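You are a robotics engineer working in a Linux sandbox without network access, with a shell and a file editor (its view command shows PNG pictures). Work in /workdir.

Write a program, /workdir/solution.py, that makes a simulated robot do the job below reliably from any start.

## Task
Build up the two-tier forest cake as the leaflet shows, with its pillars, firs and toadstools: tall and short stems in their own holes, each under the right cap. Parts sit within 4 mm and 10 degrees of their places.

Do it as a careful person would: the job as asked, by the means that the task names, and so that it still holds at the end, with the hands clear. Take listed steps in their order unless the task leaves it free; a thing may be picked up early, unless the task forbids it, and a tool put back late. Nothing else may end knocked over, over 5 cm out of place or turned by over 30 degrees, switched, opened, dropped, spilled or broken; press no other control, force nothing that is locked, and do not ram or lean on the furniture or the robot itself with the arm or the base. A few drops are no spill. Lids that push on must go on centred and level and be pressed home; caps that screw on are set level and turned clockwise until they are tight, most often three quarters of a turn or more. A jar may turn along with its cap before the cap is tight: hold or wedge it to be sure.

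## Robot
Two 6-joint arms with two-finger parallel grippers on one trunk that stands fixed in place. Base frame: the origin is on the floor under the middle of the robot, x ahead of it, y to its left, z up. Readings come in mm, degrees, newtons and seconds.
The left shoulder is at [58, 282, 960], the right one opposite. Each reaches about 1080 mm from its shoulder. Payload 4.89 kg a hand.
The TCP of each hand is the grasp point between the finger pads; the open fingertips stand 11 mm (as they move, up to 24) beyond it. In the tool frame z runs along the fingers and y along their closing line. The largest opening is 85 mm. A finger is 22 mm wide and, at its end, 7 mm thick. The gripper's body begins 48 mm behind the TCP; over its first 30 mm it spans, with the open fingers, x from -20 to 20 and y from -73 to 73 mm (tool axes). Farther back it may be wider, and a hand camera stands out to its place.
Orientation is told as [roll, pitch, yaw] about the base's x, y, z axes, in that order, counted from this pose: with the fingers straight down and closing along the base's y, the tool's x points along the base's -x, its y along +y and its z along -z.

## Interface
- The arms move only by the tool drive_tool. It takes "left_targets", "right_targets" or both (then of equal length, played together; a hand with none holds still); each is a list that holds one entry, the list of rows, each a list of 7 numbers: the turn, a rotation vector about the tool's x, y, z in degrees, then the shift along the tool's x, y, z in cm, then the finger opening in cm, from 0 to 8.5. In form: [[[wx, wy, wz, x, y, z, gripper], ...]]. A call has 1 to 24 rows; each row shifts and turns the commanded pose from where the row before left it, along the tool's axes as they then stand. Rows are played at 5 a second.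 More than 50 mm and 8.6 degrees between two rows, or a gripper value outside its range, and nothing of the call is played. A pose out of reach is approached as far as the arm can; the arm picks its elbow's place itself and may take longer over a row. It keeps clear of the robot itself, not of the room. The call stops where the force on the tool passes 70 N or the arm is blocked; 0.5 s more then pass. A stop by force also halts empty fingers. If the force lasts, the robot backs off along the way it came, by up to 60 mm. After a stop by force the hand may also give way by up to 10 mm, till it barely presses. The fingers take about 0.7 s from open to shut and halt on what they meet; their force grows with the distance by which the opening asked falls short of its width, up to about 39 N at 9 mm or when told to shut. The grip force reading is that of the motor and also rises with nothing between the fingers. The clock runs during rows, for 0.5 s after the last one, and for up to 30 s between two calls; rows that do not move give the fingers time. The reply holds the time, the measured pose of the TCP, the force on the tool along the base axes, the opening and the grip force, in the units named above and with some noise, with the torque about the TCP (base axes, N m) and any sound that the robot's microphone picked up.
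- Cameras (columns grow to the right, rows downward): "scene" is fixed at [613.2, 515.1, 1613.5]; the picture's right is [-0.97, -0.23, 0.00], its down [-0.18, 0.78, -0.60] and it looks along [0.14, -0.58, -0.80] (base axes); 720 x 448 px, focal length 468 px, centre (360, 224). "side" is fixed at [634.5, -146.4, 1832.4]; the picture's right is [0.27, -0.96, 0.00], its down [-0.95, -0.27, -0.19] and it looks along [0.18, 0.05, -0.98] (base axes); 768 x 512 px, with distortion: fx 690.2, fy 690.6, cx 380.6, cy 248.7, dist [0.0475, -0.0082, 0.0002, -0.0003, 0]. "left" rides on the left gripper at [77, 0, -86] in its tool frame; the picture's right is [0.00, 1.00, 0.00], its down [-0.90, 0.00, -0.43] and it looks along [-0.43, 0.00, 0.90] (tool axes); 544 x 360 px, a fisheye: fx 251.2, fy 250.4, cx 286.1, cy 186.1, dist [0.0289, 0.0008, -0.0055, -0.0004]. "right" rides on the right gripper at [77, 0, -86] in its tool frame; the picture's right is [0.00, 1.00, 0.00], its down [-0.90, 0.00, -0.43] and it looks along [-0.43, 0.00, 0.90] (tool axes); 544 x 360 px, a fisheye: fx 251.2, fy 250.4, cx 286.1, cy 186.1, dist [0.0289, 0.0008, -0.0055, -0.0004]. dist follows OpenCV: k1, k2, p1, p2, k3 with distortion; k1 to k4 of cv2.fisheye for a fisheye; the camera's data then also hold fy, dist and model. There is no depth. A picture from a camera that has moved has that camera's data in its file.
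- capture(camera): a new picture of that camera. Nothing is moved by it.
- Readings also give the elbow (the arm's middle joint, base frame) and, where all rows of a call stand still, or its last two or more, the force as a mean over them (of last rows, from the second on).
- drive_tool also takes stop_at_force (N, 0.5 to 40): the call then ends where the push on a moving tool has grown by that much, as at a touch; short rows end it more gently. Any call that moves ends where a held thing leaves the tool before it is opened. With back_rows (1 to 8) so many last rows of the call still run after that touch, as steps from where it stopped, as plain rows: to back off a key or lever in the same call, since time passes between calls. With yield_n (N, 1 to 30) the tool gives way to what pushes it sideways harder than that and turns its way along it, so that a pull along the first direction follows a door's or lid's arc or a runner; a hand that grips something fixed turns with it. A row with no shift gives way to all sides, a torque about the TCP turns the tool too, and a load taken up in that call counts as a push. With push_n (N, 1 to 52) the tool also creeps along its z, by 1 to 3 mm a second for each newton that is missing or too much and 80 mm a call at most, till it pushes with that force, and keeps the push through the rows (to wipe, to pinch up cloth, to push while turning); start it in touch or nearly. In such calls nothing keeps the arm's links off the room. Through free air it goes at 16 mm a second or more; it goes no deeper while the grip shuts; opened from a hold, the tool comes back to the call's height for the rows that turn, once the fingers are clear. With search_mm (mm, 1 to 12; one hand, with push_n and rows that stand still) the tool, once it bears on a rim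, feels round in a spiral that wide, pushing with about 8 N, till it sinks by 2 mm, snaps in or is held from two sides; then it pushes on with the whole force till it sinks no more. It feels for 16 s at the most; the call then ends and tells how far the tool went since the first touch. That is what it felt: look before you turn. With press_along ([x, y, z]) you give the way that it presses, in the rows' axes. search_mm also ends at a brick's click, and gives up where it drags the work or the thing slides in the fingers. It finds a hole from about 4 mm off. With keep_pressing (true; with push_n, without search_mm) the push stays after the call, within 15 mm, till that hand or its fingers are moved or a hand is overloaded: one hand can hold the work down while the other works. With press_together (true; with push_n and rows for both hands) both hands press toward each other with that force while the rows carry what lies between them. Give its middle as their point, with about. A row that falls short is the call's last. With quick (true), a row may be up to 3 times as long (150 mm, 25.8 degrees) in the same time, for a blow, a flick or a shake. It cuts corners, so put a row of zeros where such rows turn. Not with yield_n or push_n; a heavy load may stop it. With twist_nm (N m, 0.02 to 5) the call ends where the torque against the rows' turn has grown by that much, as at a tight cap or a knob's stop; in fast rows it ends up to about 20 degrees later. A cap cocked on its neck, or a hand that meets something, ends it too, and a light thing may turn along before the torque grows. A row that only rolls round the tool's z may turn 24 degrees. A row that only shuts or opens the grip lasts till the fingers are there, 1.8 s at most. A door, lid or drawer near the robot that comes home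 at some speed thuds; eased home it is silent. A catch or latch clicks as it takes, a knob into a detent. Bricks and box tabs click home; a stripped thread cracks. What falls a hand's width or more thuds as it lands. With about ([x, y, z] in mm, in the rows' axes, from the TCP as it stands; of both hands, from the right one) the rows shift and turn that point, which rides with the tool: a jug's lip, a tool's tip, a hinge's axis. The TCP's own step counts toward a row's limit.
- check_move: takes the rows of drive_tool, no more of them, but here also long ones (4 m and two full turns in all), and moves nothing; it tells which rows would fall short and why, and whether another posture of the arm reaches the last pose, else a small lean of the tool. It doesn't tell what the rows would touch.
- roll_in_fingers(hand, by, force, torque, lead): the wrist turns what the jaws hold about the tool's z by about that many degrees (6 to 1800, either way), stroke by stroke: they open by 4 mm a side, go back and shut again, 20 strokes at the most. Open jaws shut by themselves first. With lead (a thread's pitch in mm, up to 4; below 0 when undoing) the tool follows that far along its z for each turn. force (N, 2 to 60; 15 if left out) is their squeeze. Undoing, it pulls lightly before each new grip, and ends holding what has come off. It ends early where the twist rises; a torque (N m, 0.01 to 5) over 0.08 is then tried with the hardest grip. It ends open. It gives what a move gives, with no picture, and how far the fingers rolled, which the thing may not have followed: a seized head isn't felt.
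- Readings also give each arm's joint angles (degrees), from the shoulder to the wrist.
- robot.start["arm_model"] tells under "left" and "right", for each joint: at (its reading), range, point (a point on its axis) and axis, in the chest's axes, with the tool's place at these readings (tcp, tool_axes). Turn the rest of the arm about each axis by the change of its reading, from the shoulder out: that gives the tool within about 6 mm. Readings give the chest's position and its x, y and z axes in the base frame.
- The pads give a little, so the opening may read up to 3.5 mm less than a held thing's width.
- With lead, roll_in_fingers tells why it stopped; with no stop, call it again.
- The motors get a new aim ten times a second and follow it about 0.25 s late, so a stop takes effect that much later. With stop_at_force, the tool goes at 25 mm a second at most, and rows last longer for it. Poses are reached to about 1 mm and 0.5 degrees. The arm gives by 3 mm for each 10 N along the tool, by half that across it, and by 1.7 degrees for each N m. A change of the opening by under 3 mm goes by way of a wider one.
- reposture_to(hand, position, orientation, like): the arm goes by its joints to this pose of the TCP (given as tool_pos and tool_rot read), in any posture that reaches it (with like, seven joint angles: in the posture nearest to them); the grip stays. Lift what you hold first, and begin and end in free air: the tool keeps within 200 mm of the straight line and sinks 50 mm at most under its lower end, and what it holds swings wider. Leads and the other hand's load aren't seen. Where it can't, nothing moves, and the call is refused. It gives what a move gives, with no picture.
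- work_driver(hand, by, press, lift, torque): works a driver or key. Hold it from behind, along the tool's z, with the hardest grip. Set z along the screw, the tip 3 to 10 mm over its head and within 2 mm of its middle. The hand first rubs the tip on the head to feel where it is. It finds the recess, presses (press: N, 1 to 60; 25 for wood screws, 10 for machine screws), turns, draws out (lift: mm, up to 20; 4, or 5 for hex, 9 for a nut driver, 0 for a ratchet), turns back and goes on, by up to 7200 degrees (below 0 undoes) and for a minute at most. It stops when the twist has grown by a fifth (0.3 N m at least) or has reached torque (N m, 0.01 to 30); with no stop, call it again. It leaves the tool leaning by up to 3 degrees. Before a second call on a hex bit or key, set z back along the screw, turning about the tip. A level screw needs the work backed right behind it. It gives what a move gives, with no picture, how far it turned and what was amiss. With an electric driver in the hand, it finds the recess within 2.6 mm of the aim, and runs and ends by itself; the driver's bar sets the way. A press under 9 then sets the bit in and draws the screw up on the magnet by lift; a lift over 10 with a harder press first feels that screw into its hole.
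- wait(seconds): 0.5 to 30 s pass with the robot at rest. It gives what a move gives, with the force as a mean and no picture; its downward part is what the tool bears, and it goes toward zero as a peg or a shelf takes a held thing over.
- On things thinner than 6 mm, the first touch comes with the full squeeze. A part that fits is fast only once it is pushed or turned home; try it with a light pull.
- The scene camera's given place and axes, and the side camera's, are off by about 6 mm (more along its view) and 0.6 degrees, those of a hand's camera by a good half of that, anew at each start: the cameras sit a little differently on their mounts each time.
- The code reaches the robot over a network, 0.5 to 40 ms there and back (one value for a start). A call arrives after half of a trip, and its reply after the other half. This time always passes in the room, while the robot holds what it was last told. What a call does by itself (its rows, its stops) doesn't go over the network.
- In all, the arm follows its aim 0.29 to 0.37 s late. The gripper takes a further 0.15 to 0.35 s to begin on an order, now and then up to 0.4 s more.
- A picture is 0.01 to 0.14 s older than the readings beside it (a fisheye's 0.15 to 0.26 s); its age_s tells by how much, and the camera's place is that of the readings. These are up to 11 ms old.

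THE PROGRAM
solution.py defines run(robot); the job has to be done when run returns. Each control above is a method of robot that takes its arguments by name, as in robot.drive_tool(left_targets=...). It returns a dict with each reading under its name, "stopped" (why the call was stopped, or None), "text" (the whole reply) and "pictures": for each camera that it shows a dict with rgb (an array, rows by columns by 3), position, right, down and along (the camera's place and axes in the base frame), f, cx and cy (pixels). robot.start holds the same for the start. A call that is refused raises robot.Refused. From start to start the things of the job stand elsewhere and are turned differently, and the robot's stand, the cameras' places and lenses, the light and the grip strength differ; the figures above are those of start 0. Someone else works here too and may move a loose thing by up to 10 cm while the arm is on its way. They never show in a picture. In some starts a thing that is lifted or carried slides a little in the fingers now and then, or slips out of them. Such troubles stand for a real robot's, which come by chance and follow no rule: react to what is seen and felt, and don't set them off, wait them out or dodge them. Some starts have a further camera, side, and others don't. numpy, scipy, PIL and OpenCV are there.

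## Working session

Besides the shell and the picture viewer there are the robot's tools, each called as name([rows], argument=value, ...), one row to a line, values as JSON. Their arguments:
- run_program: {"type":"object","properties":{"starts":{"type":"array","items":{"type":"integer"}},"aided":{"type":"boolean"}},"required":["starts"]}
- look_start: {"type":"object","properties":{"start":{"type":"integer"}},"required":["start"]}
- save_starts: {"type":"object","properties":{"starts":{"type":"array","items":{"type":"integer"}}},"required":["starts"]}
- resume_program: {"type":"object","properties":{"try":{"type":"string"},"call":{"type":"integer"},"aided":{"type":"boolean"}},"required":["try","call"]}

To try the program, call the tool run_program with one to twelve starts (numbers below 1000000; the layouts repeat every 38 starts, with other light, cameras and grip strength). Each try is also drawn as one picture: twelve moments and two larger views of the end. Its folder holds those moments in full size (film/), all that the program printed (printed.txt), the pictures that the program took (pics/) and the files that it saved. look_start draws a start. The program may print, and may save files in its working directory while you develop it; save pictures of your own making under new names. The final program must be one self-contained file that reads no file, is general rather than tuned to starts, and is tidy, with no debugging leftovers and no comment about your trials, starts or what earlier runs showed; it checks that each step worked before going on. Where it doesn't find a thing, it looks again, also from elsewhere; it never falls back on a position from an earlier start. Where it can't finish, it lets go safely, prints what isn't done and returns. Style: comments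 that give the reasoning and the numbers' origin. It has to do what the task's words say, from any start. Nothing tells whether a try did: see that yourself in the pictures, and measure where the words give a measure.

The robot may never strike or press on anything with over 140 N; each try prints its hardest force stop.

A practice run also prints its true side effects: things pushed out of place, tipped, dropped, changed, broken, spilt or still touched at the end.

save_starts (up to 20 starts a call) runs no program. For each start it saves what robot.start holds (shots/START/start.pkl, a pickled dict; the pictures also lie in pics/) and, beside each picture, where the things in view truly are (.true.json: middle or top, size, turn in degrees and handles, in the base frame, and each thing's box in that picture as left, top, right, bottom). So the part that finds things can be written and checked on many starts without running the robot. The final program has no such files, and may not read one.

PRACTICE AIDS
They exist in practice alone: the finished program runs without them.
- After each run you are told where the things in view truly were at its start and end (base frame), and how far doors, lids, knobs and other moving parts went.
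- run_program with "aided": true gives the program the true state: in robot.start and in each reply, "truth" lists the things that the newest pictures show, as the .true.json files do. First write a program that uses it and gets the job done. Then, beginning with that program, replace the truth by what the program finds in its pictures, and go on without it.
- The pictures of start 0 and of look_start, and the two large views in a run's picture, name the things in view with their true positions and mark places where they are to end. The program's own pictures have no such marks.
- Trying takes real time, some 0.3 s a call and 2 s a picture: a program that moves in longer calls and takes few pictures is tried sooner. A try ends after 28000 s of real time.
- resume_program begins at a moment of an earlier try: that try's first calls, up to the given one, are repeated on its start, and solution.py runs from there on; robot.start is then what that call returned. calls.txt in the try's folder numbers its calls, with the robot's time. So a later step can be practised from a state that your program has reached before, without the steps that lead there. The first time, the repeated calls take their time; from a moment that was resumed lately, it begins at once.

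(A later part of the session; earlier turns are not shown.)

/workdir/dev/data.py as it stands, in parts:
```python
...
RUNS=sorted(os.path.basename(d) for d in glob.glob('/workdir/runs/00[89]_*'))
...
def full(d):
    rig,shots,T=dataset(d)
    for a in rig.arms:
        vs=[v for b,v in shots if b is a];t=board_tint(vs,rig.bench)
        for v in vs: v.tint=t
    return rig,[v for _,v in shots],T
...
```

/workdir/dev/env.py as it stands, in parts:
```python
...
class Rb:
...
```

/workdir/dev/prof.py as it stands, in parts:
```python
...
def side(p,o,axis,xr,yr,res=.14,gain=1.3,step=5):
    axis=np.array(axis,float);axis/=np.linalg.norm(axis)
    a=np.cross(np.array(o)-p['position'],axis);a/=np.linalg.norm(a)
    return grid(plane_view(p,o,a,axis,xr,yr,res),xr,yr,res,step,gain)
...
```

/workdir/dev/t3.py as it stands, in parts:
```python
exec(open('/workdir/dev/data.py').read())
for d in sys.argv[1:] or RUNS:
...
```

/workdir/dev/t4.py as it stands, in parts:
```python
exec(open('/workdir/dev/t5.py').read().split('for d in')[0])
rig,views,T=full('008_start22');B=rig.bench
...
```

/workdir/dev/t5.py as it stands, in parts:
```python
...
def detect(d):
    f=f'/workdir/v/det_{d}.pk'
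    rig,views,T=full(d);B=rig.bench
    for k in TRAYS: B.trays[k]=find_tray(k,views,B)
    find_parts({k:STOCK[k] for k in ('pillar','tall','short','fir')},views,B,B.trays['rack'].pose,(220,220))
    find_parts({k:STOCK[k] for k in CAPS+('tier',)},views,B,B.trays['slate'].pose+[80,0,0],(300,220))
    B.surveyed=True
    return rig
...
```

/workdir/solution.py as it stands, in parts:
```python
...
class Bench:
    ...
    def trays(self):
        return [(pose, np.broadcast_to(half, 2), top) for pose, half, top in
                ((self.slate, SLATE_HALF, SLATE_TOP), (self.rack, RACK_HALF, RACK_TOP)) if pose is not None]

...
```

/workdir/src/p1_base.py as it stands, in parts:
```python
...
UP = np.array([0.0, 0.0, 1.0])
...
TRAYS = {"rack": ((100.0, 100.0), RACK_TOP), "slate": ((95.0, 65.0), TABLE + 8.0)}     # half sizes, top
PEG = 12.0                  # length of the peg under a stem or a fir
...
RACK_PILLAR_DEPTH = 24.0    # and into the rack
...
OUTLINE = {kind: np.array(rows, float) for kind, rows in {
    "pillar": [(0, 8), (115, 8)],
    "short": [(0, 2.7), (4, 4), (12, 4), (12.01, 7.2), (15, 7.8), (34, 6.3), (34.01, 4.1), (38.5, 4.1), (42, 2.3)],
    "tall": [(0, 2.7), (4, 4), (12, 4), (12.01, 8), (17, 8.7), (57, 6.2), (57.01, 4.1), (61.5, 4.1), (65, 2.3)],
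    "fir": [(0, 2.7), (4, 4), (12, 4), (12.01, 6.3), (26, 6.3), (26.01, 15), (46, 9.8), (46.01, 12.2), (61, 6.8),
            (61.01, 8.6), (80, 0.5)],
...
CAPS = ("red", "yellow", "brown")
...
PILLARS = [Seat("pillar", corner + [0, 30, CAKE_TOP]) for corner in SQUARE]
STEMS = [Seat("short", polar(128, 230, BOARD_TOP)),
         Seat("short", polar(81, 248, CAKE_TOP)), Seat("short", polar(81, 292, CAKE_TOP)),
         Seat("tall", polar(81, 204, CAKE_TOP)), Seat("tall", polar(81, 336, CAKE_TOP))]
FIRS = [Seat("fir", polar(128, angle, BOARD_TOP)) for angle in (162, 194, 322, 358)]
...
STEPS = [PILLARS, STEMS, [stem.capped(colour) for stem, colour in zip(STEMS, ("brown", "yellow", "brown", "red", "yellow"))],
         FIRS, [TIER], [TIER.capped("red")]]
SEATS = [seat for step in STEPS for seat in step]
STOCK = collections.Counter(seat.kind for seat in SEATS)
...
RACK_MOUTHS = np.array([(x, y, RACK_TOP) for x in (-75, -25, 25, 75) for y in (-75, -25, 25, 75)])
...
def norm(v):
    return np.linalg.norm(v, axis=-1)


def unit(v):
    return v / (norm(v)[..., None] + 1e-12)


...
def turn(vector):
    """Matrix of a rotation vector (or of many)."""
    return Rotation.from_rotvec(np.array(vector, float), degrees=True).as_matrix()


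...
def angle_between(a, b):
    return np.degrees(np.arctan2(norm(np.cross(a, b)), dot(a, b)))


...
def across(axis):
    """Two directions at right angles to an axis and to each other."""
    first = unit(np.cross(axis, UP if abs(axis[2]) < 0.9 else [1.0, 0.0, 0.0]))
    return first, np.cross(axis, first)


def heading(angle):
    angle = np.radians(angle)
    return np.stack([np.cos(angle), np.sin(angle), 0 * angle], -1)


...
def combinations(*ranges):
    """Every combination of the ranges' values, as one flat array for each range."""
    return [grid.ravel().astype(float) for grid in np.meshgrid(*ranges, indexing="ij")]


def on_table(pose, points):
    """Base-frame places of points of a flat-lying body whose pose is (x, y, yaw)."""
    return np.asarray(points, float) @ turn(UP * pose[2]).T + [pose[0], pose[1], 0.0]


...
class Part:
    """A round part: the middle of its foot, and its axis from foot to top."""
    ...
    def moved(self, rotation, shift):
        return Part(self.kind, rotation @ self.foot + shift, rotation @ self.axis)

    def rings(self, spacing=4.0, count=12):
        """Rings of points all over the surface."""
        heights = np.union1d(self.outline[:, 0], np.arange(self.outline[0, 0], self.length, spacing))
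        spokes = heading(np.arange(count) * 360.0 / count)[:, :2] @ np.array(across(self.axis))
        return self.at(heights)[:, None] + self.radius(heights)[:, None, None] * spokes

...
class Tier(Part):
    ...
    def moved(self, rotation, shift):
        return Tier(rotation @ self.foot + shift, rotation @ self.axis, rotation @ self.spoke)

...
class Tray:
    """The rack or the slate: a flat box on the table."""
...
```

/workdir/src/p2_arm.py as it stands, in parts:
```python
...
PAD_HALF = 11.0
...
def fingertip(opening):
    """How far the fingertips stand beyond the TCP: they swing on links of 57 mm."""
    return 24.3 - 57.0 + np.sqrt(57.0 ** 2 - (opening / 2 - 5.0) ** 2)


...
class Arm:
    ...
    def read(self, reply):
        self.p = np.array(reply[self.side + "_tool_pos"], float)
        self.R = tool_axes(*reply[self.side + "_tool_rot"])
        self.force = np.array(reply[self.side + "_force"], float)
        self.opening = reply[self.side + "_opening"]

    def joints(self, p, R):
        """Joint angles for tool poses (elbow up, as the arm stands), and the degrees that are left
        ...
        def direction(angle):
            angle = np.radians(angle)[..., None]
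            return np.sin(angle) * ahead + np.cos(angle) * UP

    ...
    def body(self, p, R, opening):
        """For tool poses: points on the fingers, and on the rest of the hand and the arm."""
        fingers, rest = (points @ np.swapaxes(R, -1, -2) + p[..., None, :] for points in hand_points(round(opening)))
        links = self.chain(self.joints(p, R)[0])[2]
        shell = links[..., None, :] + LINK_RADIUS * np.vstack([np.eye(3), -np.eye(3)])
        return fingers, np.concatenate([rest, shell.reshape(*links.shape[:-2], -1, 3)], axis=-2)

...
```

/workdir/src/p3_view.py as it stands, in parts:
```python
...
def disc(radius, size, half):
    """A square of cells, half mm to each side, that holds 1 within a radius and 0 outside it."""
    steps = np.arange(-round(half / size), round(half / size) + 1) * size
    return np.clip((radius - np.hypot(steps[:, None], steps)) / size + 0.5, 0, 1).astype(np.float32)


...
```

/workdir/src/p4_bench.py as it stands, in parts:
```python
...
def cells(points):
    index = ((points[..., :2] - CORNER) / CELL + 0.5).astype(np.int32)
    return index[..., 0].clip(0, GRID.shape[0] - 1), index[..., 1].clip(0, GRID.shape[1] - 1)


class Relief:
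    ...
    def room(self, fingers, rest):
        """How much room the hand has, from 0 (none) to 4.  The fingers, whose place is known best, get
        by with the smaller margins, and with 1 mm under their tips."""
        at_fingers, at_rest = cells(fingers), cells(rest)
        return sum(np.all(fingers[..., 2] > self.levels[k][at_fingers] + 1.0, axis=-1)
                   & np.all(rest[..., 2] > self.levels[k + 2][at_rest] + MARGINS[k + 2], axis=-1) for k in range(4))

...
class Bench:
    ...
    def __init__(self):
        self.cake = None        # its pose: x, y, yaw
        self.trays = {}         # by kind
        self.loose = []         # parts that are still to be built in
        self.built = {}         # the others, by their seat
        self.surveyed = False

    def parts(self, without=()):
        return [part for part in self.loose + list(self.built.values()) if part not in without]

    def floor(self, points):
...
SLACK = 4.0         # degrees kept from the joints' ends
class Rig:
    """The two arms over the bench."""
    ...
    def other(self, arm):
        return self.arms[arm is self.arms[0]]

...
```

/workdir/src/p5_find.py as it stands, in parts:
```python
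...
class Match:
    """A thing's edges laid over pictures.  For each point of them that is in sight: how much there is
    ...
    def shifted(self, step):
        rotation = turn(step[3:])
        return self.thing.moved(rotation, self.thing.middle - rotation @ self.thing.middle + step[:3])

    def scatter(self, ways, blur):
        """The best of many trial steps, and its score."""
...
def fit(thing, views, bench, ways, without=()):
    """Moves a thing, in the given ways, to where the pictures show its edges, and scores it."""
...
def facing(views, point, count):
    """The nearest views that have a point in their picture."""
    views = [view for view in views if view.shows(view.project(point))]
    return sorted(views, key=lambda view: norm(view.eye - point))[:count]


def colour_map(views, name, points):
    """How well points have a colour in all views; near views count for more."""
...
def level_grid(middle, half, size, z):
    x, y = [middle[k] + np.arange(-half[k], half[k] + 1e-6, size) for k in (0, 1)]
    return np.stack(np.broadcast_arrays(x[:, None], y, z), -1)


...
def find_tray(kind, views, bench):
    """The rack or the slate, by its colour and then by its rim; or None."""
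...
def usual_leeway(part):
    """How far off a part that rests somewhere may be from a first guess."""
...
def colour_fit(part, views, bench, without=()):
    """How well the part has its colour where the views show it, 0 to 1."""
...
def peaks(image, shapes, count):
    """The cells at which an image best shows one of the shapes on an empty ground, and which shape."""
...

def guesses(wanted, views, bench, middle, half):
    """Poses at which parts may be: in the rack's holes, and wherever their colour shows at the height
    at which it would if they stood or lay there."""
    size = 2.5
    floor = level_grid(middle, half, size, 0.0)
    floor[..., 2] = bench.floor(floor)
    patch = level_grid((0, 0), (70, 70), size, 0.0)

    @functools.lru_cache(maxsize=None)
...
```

View /workdir/v/a.png

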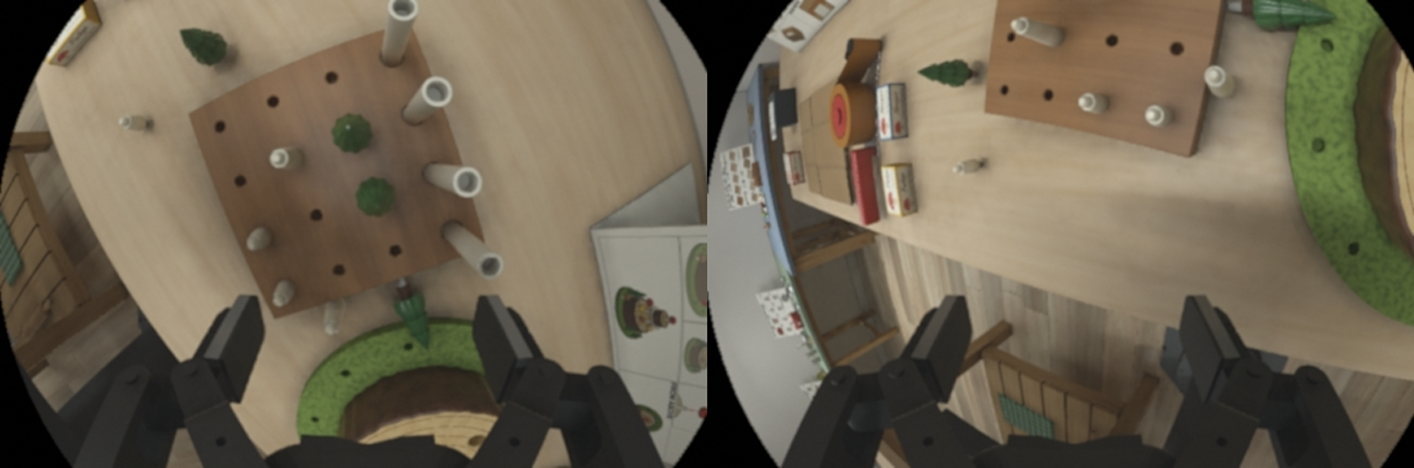

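```bash
cd /workdir; python3 - <<'E'
s=open('src/p5_find.py').read()
a=s.index("def guesses(")
s=s[:a]+'''def lying(kind, place, way, bench):
    """The pose in which a part lies over a place, pointing one way: its weight is as low as it can get."""
    shape = Part(kind, np.zeros(3))
    heights = np.linspace(0, shape.length, 81)
    radii = shape.radius(heights)
    centre = np.average(heights, weights=radii ** 2)
    pitch = np.radians(np.arange(-40.0, 41.0))[:, None]
    floor = bench.floor(place + ((heights - centre) * np.cos(pitch))[..., None] * way)
    z = np.max(floor + radii * np.cos(pitch) - (heights - centre) * np.sin(pitch), axis=1)
    axis = np.cos(pitch[z.argmin()]) * way + np.sin(pitch[z.argmin()]) * UP
    return Part(kind, [*place[:2], z.min()] - centre * axis, axis)


def hole_guesses(kind, bench):
    """Poses that a part would have in the rack, or built in."""
    if kind not in CAPS + ("tier",) and "rack" in bench.trays:
        for mouth in on_table(bench.trays["rack"].pose, RACK_MOUTHS):
            yield Part(kind, mouth - UP * (RACK_PILLAR_DEPTH if kind == "pillar" else PEG))
    for seat in SEATS:
        if seat.kind == kind and seat in bench.tried:
            yield Part(kind, on_table(bench.cake, seat.foot))


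def colour_guesses(kind, count, views, bench, middle, half):
    """Poses for a part wherever its colour shows at the height at which it would if it stood or lay there."""
    size, colour = 2.5, kind if kind in COLOURS else "spot"
    floor, patch = level_grid(middle, half, size, 0.0), level_grid((0, 0), (70, 70), size, 0.0)
    floor[..., 2] = bench.floor(floor)
    length, radius = OUTLINE[kind][-1, 0], OUTLINE[kind][:, 1].max()
    height, spread = (10.0, radius) if kind in CAPS else (38.0, 10.0) if kind == "fir" else (length - 5, 7.0)
    for at, _ in peaks(colour_map(views, colour, floor + UP * height), [disc(spread, size, 30)], count):
        yield Part(kind, floor[at])
        if kind in CAPS:
            yield Part(kind, floor[at] + length * UP, -UP)
    if kind in CAPS + ("tier",):
        return
    extent = 22.0 if kind == "fir" else length / 2      # only a fir's crown is green
    ways = heading(np.arange(0, 180.0, 15))
    shapes = [((abs(patch @ way) < extent) & (abs(patch @ np.cross(UP, way)) < 0.75 * radius)).astype(np.float32) for way in ways]
    for (at, k), sign in itertools.product(peaks(colour_map(views, colour, floor + UP * 11), shapes, count), (1, -1)):
        # Near a step in the floor, a little more to the front or back makes for quite another slope.
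        poses = [lying(kind, floor[at] + shift * ways[k], sign * ways[k], bench) for shift in (0, -9, 9)]
        yield from (pose for n, pose in enumerate(poses) if all(angle_between(pose.axis, other.axis) > 5 for other in poses[:n]))


def confirm(part, views, bench, without=()):
    """A guess, fitted to the pictures, or None if they do not bear it out.  True parts score from 0.3
    upward, and mere chance up to 0.2."""
    views = facing(views, part.middle, 6)
    if colour_fit(part, views, bench, without) < 0.15:
        return None
    match = Match(part, views[:4], bench, without)
    step, score = match.scatter(usual_leeway(part), 1.5)
    if score < 0.06:
        return None
    part = fit(match.shifted(step), views, bench, usual_leeway(part), without)
    core = part.at(np.linspace(0.1 if part.lean > 20 else 0.7, 0.9, 9) * part.length)
    if part.score < 0.24 or np.any(core[:, 2] < bench.floor(core)) or colour_fit(part, views, bench, without) < 0.25:
        return None
    return part


def find_parts(kinds, views, bench, middle, half):
    """Looks for the missing parts of some kinds, in holes and then in a stretch of the table.  The best
    fits are taken first, as a part also half fits guesses of other kinds at its place."""
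    for in_holes in (True, False):
        guesses = [guess for kind, count in bench.missing().items() if kind in kinds for guess in (
            hole_guesses(kind, bench) if in_holes else colour_guesses(kind, count + 6, views, bench, middle, half))]
        found = [confirm(guess, views, bench) for guess in guesses if not any(map(guess.overlaps, bench.parts()))]
        for part in sorted(filter(None, found), key=lambda part: -part.score):
            if bench.missing()[part.kind] and not any(map(part.overlaps, bench.parts())):
                bench.add(part)
'''
open('src/p5_find.py','w').write(s)
s=open('src/p4_bench.py').read()
s=s.replace('''        self.surveyed = False

    def parts(self, without=()):
        return [part for part in self.loose + list(self.built.values()) if part not in without]
''','''        self.tried = set()      # the seats to which a part has been brought
        self.surveyed = False

    def parts(self, without=()):
        return [part for part in self.loose + list(self.built.values()) if part not in without]

    def missing(self):
        return STOCK - collections.Counter(part.kind for part in self.parts())

    def add(self, part):
        """Books a part as built in if it sits in a seat (the task allows 4 mm and 10 degrees), else as loose."""
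        for seat in SEATS:
            goal = Part(seat.kind, on_table(self.cake, seat.foot))
            if seat.kind == part.kind and norm(part.middle - goal.middle) < 3.2 and part.lean < 7:
                self.built[seat] = part
                return
        self.loose.append(part)

    def remove(self, part):
        self.loose = [other for other in self.loose if other is not part]
        self.built = {seat: other for seat, other in self.built.items() if other is not part}

    def move_cake(self, pose):
        """What is built in goes along."""
        rotation = turn(UP * (pose[2] - self.cake[2]))
        shift = np.append(pose[:2], 0) - rotation @ np.append(self.cake[:2], 0)
        self.cake, self.built = pose, {seat: part.moved(rotation, shift) for seat, part in self.built.items()}
''')
open('src/p4_bench.py','w').write(s)
s=open('dev/t5.py').read()
s=s.replace("{k:STOCK[k] for k in ('pillar','tall','short','fir')}","('pillar','tall','short','fir')").replace("{k:STOCK[k] for k in CAPS+('tier',)}","CAPS+('tier',)")
open('dev/t5.py','w').write(s)
E
python3 dev/t5.py
```

```text
008_start2 [807.53 -75.35 -94.03] 20 0.34 8
   pi:l-20/7 pi:l-20/6 pi:l-20/7 pi:l-10/6 sh:l-10/15 sh:l0/5 sh:r0/7 ta:l-10/5 ta:r-10/6 br:r-10/13 ye:r0/9 br:r0/13 re:r0/13 ye:r0/9 fi:l-10/10 fi:l-30/9 fi:l-20/8 fi:r-30/10 ti:r-10/5 re:r-10/13 9
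008_start22 [ 813.04 -134.49  -90.18] 20 0.34 9
   pi:r-30/8 pi:l-20/11 pi:l-30/8 pi:l-20/6 sh:l-10/7 sh:l0/5 sh:r0/6 ta:l-10/5 ta:r10/7 br:r-10/15 ye:r0/12 br:r0/10 re:r0/13 ye:r0/9 fi:l-10/27 fi:l-30/9 fiL:r70/34 fi:r-30/10 ti:r-10/5 **red [ 766. -421.  747.] [-0.1 -0.   1. ] -> [ 843. -135.  959.] 9
008_start30 [ 873.28 -128.04  -92.89] 20 0.36 8
   pi:r-30/9 pi:l-30/8 pi:l-40/10 pi:l-30/7 sh:l0/13 sh:l-10/7 sh:r0/6 ta:l-10/6 ta:r-20/6 br:r0/12 ye:r0/13 br:r0/12 re:r-10/13 ye:r0/9 fi:l20/18 fi:l-20/14 fi:l30/17 fi:r-20/9 ti:r-20/6 re:r20/14 9
009_start15 [813.24  19.27   7.92] 20 0.42 8
   pi:l-10/6 pi:l-10/6 pi:l-10/5 pi:l-10/6 sh:l10/7 sh:l0/6 **short [727. 266. 750.] [-1.  -0.  -0.1] -> [854. -51. 809.] ta:l0/5 ta:l-10/7 br:r0/15 ye:r0/10 br:r-10/15 re:r0/13 ye:r-20/14 fi:l-10/7 fi:l40/11 **fir [862. 230. 755.] [-0.  0.  1.] -> [924. -45. 744.] **fir [861. 281. 756.] [-0. -0.  1.] -> [941.  32. 744.] ti:r-20/6 **red [ 741. -255.  747.] [-0.   0.1  1. ] -> [809.  49. 959.] 10
009_start19 [ 826.75 -121.61    4.3 ] 20 0.38 8
   pi:l-20/6 pi:r-20/7 pi:l-10/6 pi:l-30/8 sh:r-10/11 sh:l20/9 **short [702.  98. 750.] [-1.   0.1 -0.1] -> [ 863. -194.  809.] ta:l-10/6 ta:r-10/6 br:r0/11 ye:r0/10 br:r0/13 re:r0/10 ye:r0/11 fi:l-10/7 fi:l-20/10 **fir [836.  88. 755.] [ 0. -0.  1.] -> [ 933. -193.  744.] **fir [838. 289. 761.] [-0.2  1.  -0.2] -> [ 955. -116.  744.] ti:r-10/5 re:r-10/13 12
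009_start26 [ 812.13 -185.85  -90.29] 20 0.31 8
   pi:r-20/6 pi:l-30/8 pi:r-30/7 pi:l-20/7 **short [768.  -0. 750.] [-0.1 -1.  -0.1] -> [ 714. -103.  744.] sh:l0/7 **short [713.  62. 750.] [-1.   0.  -0.1] -> [ 737. -216.  809.] ta:l-10/5 ta:r-10/5 br:r-20/13 ye:r0/13 br:r0/12 re:r0/10 ye:r0/13 fi:l-10/13 fiL:l-50/21 fi:r-20/8 fi:r-20/8 ti:r-10/5 re:r10/13 9
009_start32 [824.51 -70.87 -91.71] 20 0.37 8
   pi:l-30/8 pi:l-20/6 pi:l-20/7 pi:l-20/6 **short [754. 200. 751.] [-1.  -0.  -0.1] -> [729.  14. 744.] sh:l0/5 sh:l0/5 ta:l-10/5 ta:l-20/6 br:r-10/13 ye:r0/9 br:r-10/12 re:r-10/13 ye:r0/9 fi:l-10/10 fi:l-30/9 fi:l-20/8 fi:r30/12 ti:r-20/6 **red [ 793. -365.  747.] [0. 0. 1.] -> [854. -72. 959.] 8
009_start37 [ 851.61  -35.53 -171.11] 20 0.36 8
   pi:l-20/6 pi:l-10/6 pi:l-30/10 pi:l-20/8 sh:l20/13 sh:l-10/7 sh:l0/5 ta:l-30/9 ta:l-10/5 **brown [ 757. -384.  748.] [-0. -0.  1.] -> [918.  74. 778.] **yellow [ 791. -455.  739.] [-0. -0.  1.] -> [870.  43. 843.] br:r0/11 **red [ 757. -257.  747.] [0.  0.1 1. ] -> [920.   8. 866.] ye:r0/13 **fir [873. 179. 755.] [ 0. -0.  1.] -> [978. -56. 744.] **fir [871. 229. 756.] [ 0. -0.  1.] -> [970.  14. 744.] fi:l-20/8 fi:l-20/8 ti:r-10/6 re:r-10/14 12
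009_start6 [ 795.25 -197.54  -87.36] 20 0.38 9
   pi:r-20/6 pi:l-30/7 pi:r-30/7 pi:l-20/6 **short [780. 214. 750.] [ 0.   1.  -0.1] -> [ 694. -120.  744.] sh:r0/5 sh:r0/5 ta:l-10/5 ta:r0/7 br:r-20/13 ye:r0/10 br:r0/12 re:r0/12 ye:r0/9 fi:l-10/10 fi:l-20/10 fi:r-20/11 fi:r-20/8 ti:r-10/6 re:r0/13 8
```

```bash
cd /workdir; cat > src/p6_plan.py <<'E'
# ---------------------------------------------------------------------------------------------
# Planning grips
# ---------------------------------------------------------------------------------------------
# The heights over its foot at which each kind may be gripped, the better first; a fir's are its rims.
GRIP_HEIGHTS = {"pillar": (98.0,), "tall": (36.0,), "short": (25.0, 30.0, 32.5), "fir": (26.1, 46.1, 61.1), "tier": (80.0,),
                **dict.fromkeys(CAPS, (6.5, 8.5))}
# Where on the pad that point may lie: across the pad, and back from its end.  Near a corner it holds
# less well, but only there can a slanting finger take what lies close to the table.
PAD_SPOTS = [(0.0, 11.0), (0.0, 7.0), (0.0, 4.5)] + [(side * x, back) for x, back in ((4, 7), (6, 5), (7.5, 3.5)) for side in (1, -1)]
PLAY = 9.0          # the fingers open by so much more than a part is wide
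ROOM_COSTS = np.array([np.inf, 14.0, 6.0, 2.0, 0.0])
AZIMUTHS = np.arange(0.0, 360.0, 15.0)

Grip = collections.namedtuple("Grip", "cost held width")
Plan = collections.namedtuple("Plan", "cost arm grip azimuth", defaults=(np.inf, None, None, None))


@functools.lru_cache(maxsize=None)
def grips(kind):
    """The ways to hold a kind of part, the best first.  Its axis lies between the pads, and may slant
    to either side of the fingers' direction."""
    shape, found = Part(kind, np.zeros(3)), []
    for tilt, (rank, height), (x, back) in itertools.product(range(-80, 81, 10), enumerate(GRIP_HEIGHTS[kind]), PAD_SPOTS):
        axis, width = turn([0.0, tilt, 0.0]) @ -UP, 2 * shape.radius(height)
        held = Part(kind, np.array([x, 0.0, fingertip(width) - back]) - height * axis, axis)
        heights = np.arange(0.0, shape.length)
        between = heights[(abs(held.at(heights)[:, 0]) < PAD_HALF) & (held.at(heights)[:, 2] < fingertip(width))]
        if 2 * shape.radius(between).max() < width + 1.8:      # else the pads would meet a wider place first
            found.append(Grip(40 / min(back, PAD_HALF - abs(x)) + 2 * rank + (tilt / 20) ** 2, held, width))
    return sorted(found, key=lambda grip: grip.cost)


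def poses_for(held, part, azimuths):
    """Tool poses that bring a held part onto a part's pose, turned about its axis by the azimuths."""
    first = unit(np.cross([0.0, 1.0, 0.0], held.axis))
    closing = heading(azimuths)[..., :2] @ np.array(across(part.axis))
    axis = np.broadcast_to(part.axis, closing.shape)
    R = np.stack([np.cross(closing, axis), closing, axis], -1) @ np.array([first, np.cross(held.axis, first), held.axis])
    return part.foot - R @ held.foot, R


def rate_poses(arm, grip, part, azimuths, bench, relief):
    """What it costs to take or leave a part at each azimuth, coming from above; inf where it cannot be done."""
    costs, (p, R) = np.full(len(azimuths), np.inf), poses_for(grip.held, part, azimuths)
    tips = np.stack(combinations((-PAD_HALF, PAD_HALF), np.array([-0.5, 0.5]) * (grip.width + 7), fingertip(grip.width)), -1)
    tips = tips @ np.swapaxes(R, -1, -2) + p[:, None]
    slack = arm.joints(p, R)[1]
    k = np.flatnonzero((slack > SLACK) & np.all(tips[..., 2] > bench.floor(tips) + 1.8, axis=1))
    if len(k):
        fingers, rest = arm.body(p[k], R[k], grip.width + PLAY)
        load = grip.held.rings(12.0, 6).reshape(-1, 3) @ np.swapaxes(R[k], -1, -2) + p[k, None]
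        lift = np.maximum(relief.lift(np.concatenate([fingers, rest, load], axis=1)), 35.0)
        slack = np.minimum(slack[k], arm.joints(p[k] + lift[:, None] * UP, R[k])[1])
        costs[k] = (ROOM_COSTS[relief.room(fingers, rest)] + np.where(slack > SLACK, 30 / np.maximum(slack, SLACK), np.inf)
                    + 10 * abs(R[k, 2, 1]))     # fingers that close level press nothing sideways
    return costs


def plan_grips(arms, part, goals, bench):
    """For each goal, the best plan to take a part there: the arm, the grip, and its azimuth at the part."""
    relief, plans = bench.relief([part]), [Plan()] * len(goals)
    for grip, arm in itertools.product(grips(part.kind), arms):
        if all(plan.cost < grip.cost for plan in plans):
            break
        taking = grip.cost + rate_poses(arm, grip, part, AZIMUTHS, bench, relief)
        for k, goal in enumerate(goals):
            if taking.min() < plans[k].cost:
                leaving = rate_poses(arm, grip, goal, AZIMUTHS, bench, relief)
                # The tier's pegs are hidden till it is lifted, so some turn in every quarter has to be open.
                total = taking.min() + (leaving.reshape(4, -1).min(axis=0).max() if part.kind == "tier" else leaving.min())
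                if total < plans[k].cost:
                    plans[k] = Plan(total, arm, grip, AZIMUTHS[taking.argmin()])
    return plans
E
cat > dev/t5.py <<'E'
exec(open('/workdir/dev/data.py').read())
# planning through whole jobs on detected layouts
def detect(d):
    f=f'/workdir/v/det_{d}.pk'
    if not os.path.exists(f):
        rig,views,T=full(d);B=rig.bench
        for k in TRAYS: B.trays[k]=find_tray(k,views,B)
        find_parts(('pillar','tall','short','fir'),views,B,B.trays['rack'].pose,(220,220))
        find_parts(CAPS+('tier',),views,B,B.trays['slate'].pose+[80,0,0],(300,220))
        pickle.dump((B.cake,{k:t.pose for k,t in B.trays.items()},[(p.kind,p.foot,p.axis) for p in B.loose]),open(f,'wb'))
    c,t,l=pickle.load(open(f,'rb'));rig=Rig(Rb(int(d.split('start')[1])));B=rig.bench
    B.cake=c;B.trays={k:Tray(k,p) for k,p in t.items()};B.loose=[Part(*x) for x in l];B.surveyed=True
    return rig
def desc(g):
    h=g.held;s=min(GRIP_HEIGHTS[h.kind],key=lambda s:min(norm(h.at(s)-[x,0,fingertip(g.width)-b]) for x,b in PAD_SPOTS))
    return f"{np.degrees(np.arcsin(h.axis[0])):.0f}"+(f"@{s:.0f}" if s!=GRIP_HEIGHTS[h.kind][0] else '')
def plan_all(rig):
    B=rig.bench;out=[]
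    for step in STEPS:
        for seat in step:
            seats=[s for s in step if s.kind==seat.kind and s not in B.built];parts=[p for p in B.loose if p.kind==seat.kind]
            goals=[Part(s.kind,on_table(B.cake,s.foot)) for s in seats]
            P=[plan_grips(rig.arms,p,goals,B) for p in parts]
            best=min(itertools.permutations(range(len(parts)),len(seats)),key=lambda o:sum(min(P[i][k].cost,200) for k,i in enumerate(o)))
            pl=P[best[0]][0];p=parts[best[0]]
            if pl.arm:
                if pl.cost>17: out.append(f"{seat.kind[:2]}{'L' if p.lean>45 else ''}:{pl.arm.side[0]}{desc(pl.grip)}/{pl.cost:.0f}")
            else:
                rel=B.relief([p]);ok=lambda q:{a.side[0]:sorted({desc(g) for g in grips(p.kind) if rate_poses(a,g,q,AZIMUTHS,B,rel).min()<99})[:12] for a in rig.arms}
                out.append(f"\n **{seat.kind} {p.foot.round()} {p.axis.round(1)} -> {goals[0].foot.round()} take {ok(p)} leave {ok(goals[0])}\n".replace("'",""))
            B.loose.remove(p);B.built[seat]=goals[0]
    return ' '.join(out)
for d in sys.argv[1:] or RUNS:
    rig=detect(d);t0=time.time();print(d,rig.bench.cake,plan_all(rig),round(time.time()-t0))
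E
python3 dev/t5.py
```

```text
008_start2 [807.53 -75.35 -94.03]  12
008_start22 [ 813.04 -134.49  -90.18] fiL:r60/36 13
008_start30 [ 873.28 -128.04  -92.89]  14
009_start15 [813.24  19.27   7.92] shL:r-60@32/32 fi:r50@61/27 
 **fir [861. 281. 756.] [-0. -0.  1.] -> [941.  32. 744.] take {l: [-10, -10@46, -10@61, -20, -20@46, -20@61, -30, -30@46, -30@61, -40, -40@46, -40@61], r: [-40@46, -40@61, -50, -50@46, -50@61, -60@61, 40@46, 40@61, 50@46, 50@61]} leave {l: [], r: []}
 24
009_start19 [ 826.75 -121.61    4.3 ] shL:r-60@32/26 fiL:l-60@61/33 fi:r-50@61/22 fi:r-10@61/22 24
009_start26 [ 812.13 -185.85  -90.29] 
 **short [768.  -0. 750.] [-0.1 -1.  -0.1] -> [ 714. -103.  744.] take {l: [-70, -80, 80], r: [-70, -80, 80]} leave {l: [-10, -10@30, -10@32, -20, -20@30, -20@32, -30, -30@30, -30@32, -40, -40@30, -40@32], r: [-10, -10@30, -10@32, -20, -20@30, -20@32, -30, -30@30, -30@32, -40, -40@30, -40@32]}
 shL:r-60@32/26 fiL:l-50/24 12
009_start32 [824.51 -70.87 -91.71] shL:r-60@32/26 13
009_start37 [ 851.61  -35.53 -171.11] br:l-10@8/28 
 **fir [873. 179. 755.] [ 0. -0.  1.] -> [978. -56. 744.] take {l: [-10, -10@46, -10@61, -20, -20@46, -20@61, -30, -30@46, -30@61, -40, -40@46, -40@61], r: [-30, -30@46, -30@61, -40, -40@46, -40@61, -50, -50@46, -50@61, -60@46, -60@61, -70@61]} leave {l: [], r: []}
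 
 **fir [871. 229. 756.] [ 0. -0.  1.] -> [970.  14. 744.] take {l: [-10, -10@46, -10@61, -20, -20@46, -20@61, -30, -30@46, -30@61, -40, -40@46, -40@61], r: [-30@46, -30@61, -40, -40@46, -40@61, -50, -50@46, -50@61, -60, -60@46, -60@61, 30@46]} leave {l: [], r: []}
 20
009_start6 [ 795.25 -197.54  -87.36] shL:l-60@32/25 9
```

```bash
cd /workdir; sed -i 's/"short": (25.0, 30.0, 32.5)/"short": (25.0, 28.5, 32.5)/' src/p6_plan.py; cat > dev/t4.py <<'E'
exec(open('/workdir/dev/t5.py').read().split('for d in sys')[0])
for d,k in (('009_start15',3),('009_start37',2),('009_start37',3)):
    rig=detect(d);B=rig.bench
    for s in PILLARS+STEMS+STEPS[2]: B.built[s]=Part(s.kind,on_table(B.cake,s.foot))
    B.loose=[p for p in B.loose if p.kind in('fir','tier')]
    k=k if d!='009_start37' else k-2
    goal=Part('fir',on_table(B.cake,FIRS[k].foot));rel=B.relief();print(d,goal.foot)
    AZ=np.arange(0,360,7.5)
    for a in rig.arms:
      for tilt in range(-50,51,10):
        g=[g for g in grips('fir') if desc(g)==f'{tilt}@61' or (tilt==0 and desc(g) in('0@61','-0@61'))][0]
        p,R=poses_for(g.held,goal,AZ);f,r=a.body(p,R,g.width+PLAY);room=rel.room(f,r);sl=a.joints(p,R)[1]
        load=g.held.rings(12.0, 6).reshape(-1, 3) @ np.swapaxes(R, -1, -2) + p[:, None]
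        lift=rel.lift(np.concatenate([f,r,load],1));s2=a.joints(p+lift[:,None]*UP,R)[1]
        if (sl>0).any(): print(a.side[0],f'{tilt:4d}',''.join(('.' if m==0 else ',') if s<4 else 'x' if m==0 else 'h' if t<4 else str(m) for m,s,t in zip(room,sl,s2)),int(np.median(lift)))
print(a.hand,a.wrist,a.upper,a.fore,a.limits)
E
python3 dev/t4.py
```

```text
009_start15 [940.56  32.47 743.8 ]
l  -50 xxxxxxx.............................xxxxxxxxxxxx 90
l  -40 xxxxxx..............................xxxxxxxxxxxx 82
l  -30 xxxxxx...............................xxxxxxxxxxx 80
l  -20 xxxxx........................,,.......xxxxxxxxxx 71
l   20 ,,,,,,,.......xxxxxxx...xxxxx...............,,,, 69
l   30 ,,,,,,,......xxxxxxxx...xxxxxx.............,,,,, 74
l   40 ......,,,,..xxxxxxxxx...xxxxxxx..........,,..... 87
l   50 .........,,.xxxxxxxxx...xxxxxxx................. 101
r  -50 xxxxxxxxxxxxx...............................xxxx 90
r  -40 xxxxxxxxxxxx.................................xxx 82
r  -30 xxxxxxxxxxx...................................xx 80
r  -20 .xxxxxxx.....................,,................. 71
r   20 ,,,,,,,..................x..xxxx............,,,, 69
r   30 ,,,,,,,...............xxxx..xxxxxxx........,,,,, 74
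r   40 ......,,,,..........xxxxxx..xxxxxxxx.....,,..... 87
r   50 ..........,.........xxxxxx...xxxxxxxx........... 101Traceback (most recent call last):
  File "/workdir/dev/t4.py", line 3, in <module>
    rig=detect(d);B=rig.bench
  File "<string>", line 11, in detect
  File "<string>", line 7, in __init__
TypeError: 'numpy.ndarray' object is not callable
```

```bash
cd /workdir; cat > dev/t4.py <<'E'
exec(open('/workdir/dev/t5.py').read().split('for d in sys')[0])
for d,k in (('009_start15',3),('009_start37',0),('009_start37',1)):
    rig=detect(d);B=rig.bench
    for s in PILLARS+STEMS+STEPS[2]: B.built[s]=Part(s.kind,on_table(B.cake,s.foot))
    B.loose=[p for p in B.loose if p.kind in('fir','tier')]
    goal=Part('fir',on_table(B.cake,FIRS[k].foot));rel=B.relief();print(d,goal.foot)
    AZ=np.arange(0,360,5)
    for a in rig.arms:
      for tilt in (-80,-70,-60,-50,-40,-30,-20,20,30,40,50):
        g=[g for g in grips('fir') if desc(g)==f'{tilt}@61'][0]
        p,R=poses_for(g.held,goal,AZ);f,r=a.body(p,R,g.width+4);room=rel.room(f,r);sl=a.joints(p,R)[1]
        bf=(f[...,2]<rel.levels[0][cells(f)]+1).any(1);br=r[...,2]<rel.levels[2][cells(r)]+4.5
        leaf=(br&(r[...,0]>B.cake[0]+185)).any(1);cake=(br&(norm(r[...,:2]-B.cake[:2])<120)).any(1)
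        if (sl>0).any(): print(a.side[0],f'{tilt:4d}',''.join('.' if s<4 else str(m) if m else ' fcbLFCB'[int(x)+2*int(c)+4*int(l)].replace(' ','u') for m,s,x,l,c in zip(room,sl,bf,leaf,cake)))
print(a.hand,a.wrist,a.upper,a.fore,a.limits)
E
python3 dev/t4.py
```

```text
009_start15 [940.56  32.47 743.8 ]
l  -80 bbbbbb................................................cbbbbbbbbbbbbbbbbb
l  -70 bbbbbbbb.............................................ccbbbbbbbbbbbbbbbbb
l  -60 bbbbbbbbbb...........................................bcbbbbbbbbbbbbbbbbb
l  -50 bbbbbbbbbb...........................................bbbbbbbbbbbbbbbbbbb
l  -40 ccccccbbb.............................................ffffffbbbbbbbbbbcc
l  -30 cccccbbbb..............................................ffffbbbbbbbbbbbcc
l  -20 ccccccc..................................................fbbbbbbbbbbbbcc
l   20 .....................fbbbbbbbbbb...cccccccc.............................
l   30 ...................ffffbbbbbbbbb...ccccccbbbb...........................
l   40 ..................cbbbbbbbbbbbb....bbbbbbbbbbb..........................
l   50 .................ccbbbbbbbbbbbb.....bbbbbbbbbb..........................
r  -80 bbbbbbbbbbbbbbbb......................................................bb
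r  -70 bbbbbbbbbbbbbbbbbbb.................................................bbbb
r  -60 bbbbbbbbbbbbbbbbbbb...............................................bbbbbb
r  -50 bbbbbbbbbbbbbbbbbbb...............................................bbbbbb
r  -40 ccccccbbbbbbbbbbbb.................................................bbbcc
r  -30 cccccbbbbbbbbbbb....................................................bbcc
r  -20 .ccccccbbbbb............................................................
r   20 .....................................cc...cbbbbb........................
r   30 ................................bbccccc...bbbbbbbbbb....................
r   40 ..............................bbbbbbbb....bbbbbbbbbbbb..................
r   50 ..............................bbbbbbbb.....bbbbbbbbbbbb.................
009_start37 [977.99 -55.79 743.8 ]
l  -80 .............................................................bbbbbbbbbbb
l  -70 bb.........................................................bbbbbbbbbbbbb
l  -60 bbb.......................................................bbbbbbbbbbbbbb
l  -50 bbb.......................................................bbbbbbbbbbbbbb
l  -40 c...........................................................bbbbbbbccccc
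l  -30 .................................................................bbc....
l   30 .............................bb.........................................
l   40 .......................bbbbbbbb...bbbb..................................
l   50 ......................bbbbbbbb.....bbbb.................................
r  -80 bbbbbbbbbbbbbbb.....................................................bbbb
r  -70 bbbbbbbbbbbbbbbbbc................................................bbbbbb
r  -60 bbbbbbbbbbbbbbbbbb...............................................bbbbbbb
r  -50 bbbbbbbbbbbbbbbbbb...............................................bbbbbbb
r  -40 cccbbbbbbbbbbbbbb................................................bbccccc
r  -30 ccbbbbbbbbffbbb....................................................ccccc
r  -20 cccbbbbbbbb............................................................c
r   20 ...................................ccc...bbbbbb.........................
r   30 ...............................cccccc....bbbbbffbbb.....................
r   40 .............................bbbbbbbb....bbbbbbbbbbbb...................
r   50 .............................bbbbbbbb....bbbbbbbbbbbbc..................
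009_start37 [969.52  14.27 743.8 ]
l  -80 bbbb.......................................................bbbbbbbbbbbbb
l  -70 bbbbbb.................................................ccbcbbbbbbbbbbbbb
l  -60 bbbbbbb................................................bbcbbbbbbbbbbbbbb
l  -50 bbbbbbb................................................bbbcbbbbbbbbbbbbb
l  -40 bccbbb..................................................bbbbbbbbbbbbbbbb
l  -30 bbcbb.....................................................bbbbbbbbbbbbbb
l  -20 ................................................................bbbbbbb.
l   20 ............................bbb.........................................
l   30 ......................bbbbbbbbb....bbbcbb...............................
l   40 ....................ccbbbbbbbbb....bbbbbbbb.............................
l   50 ...................1cccbbbbbbbb....bbbbbbbb.............................
r  -80 bbbbbbbbbbbbbb........................................................bb
r  -70 bbbbbbbbbbbbbbbbb....................................................bbb
r  -60 bbbbbbbbbbbbbbbbb...................................................bbbb
r  -50 bbbbbbbbbbbbbbbbb..................................................bbbbb
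r  -40 bccbbbbbbbbbbbbb....................................................bbbb
r  -30 bbcbbbbbbbbbbb........................................................bb
r   30 ..................................bbbb....bbbbbbbb......................
r   40 ................................bbbbbb....bbbbbbbbbb....................
r   50 ...............................bbbbbbb....bbbbbbbbbbb...................
242.0 99.99089999999997 425.0265984759946 391.9300032272767 [[-170.  170.]
 [ -95.  112.]
 [   2.  164.]
 [ -66.  273.]
 [-170.  170.]
 [-175.  175.]]
```

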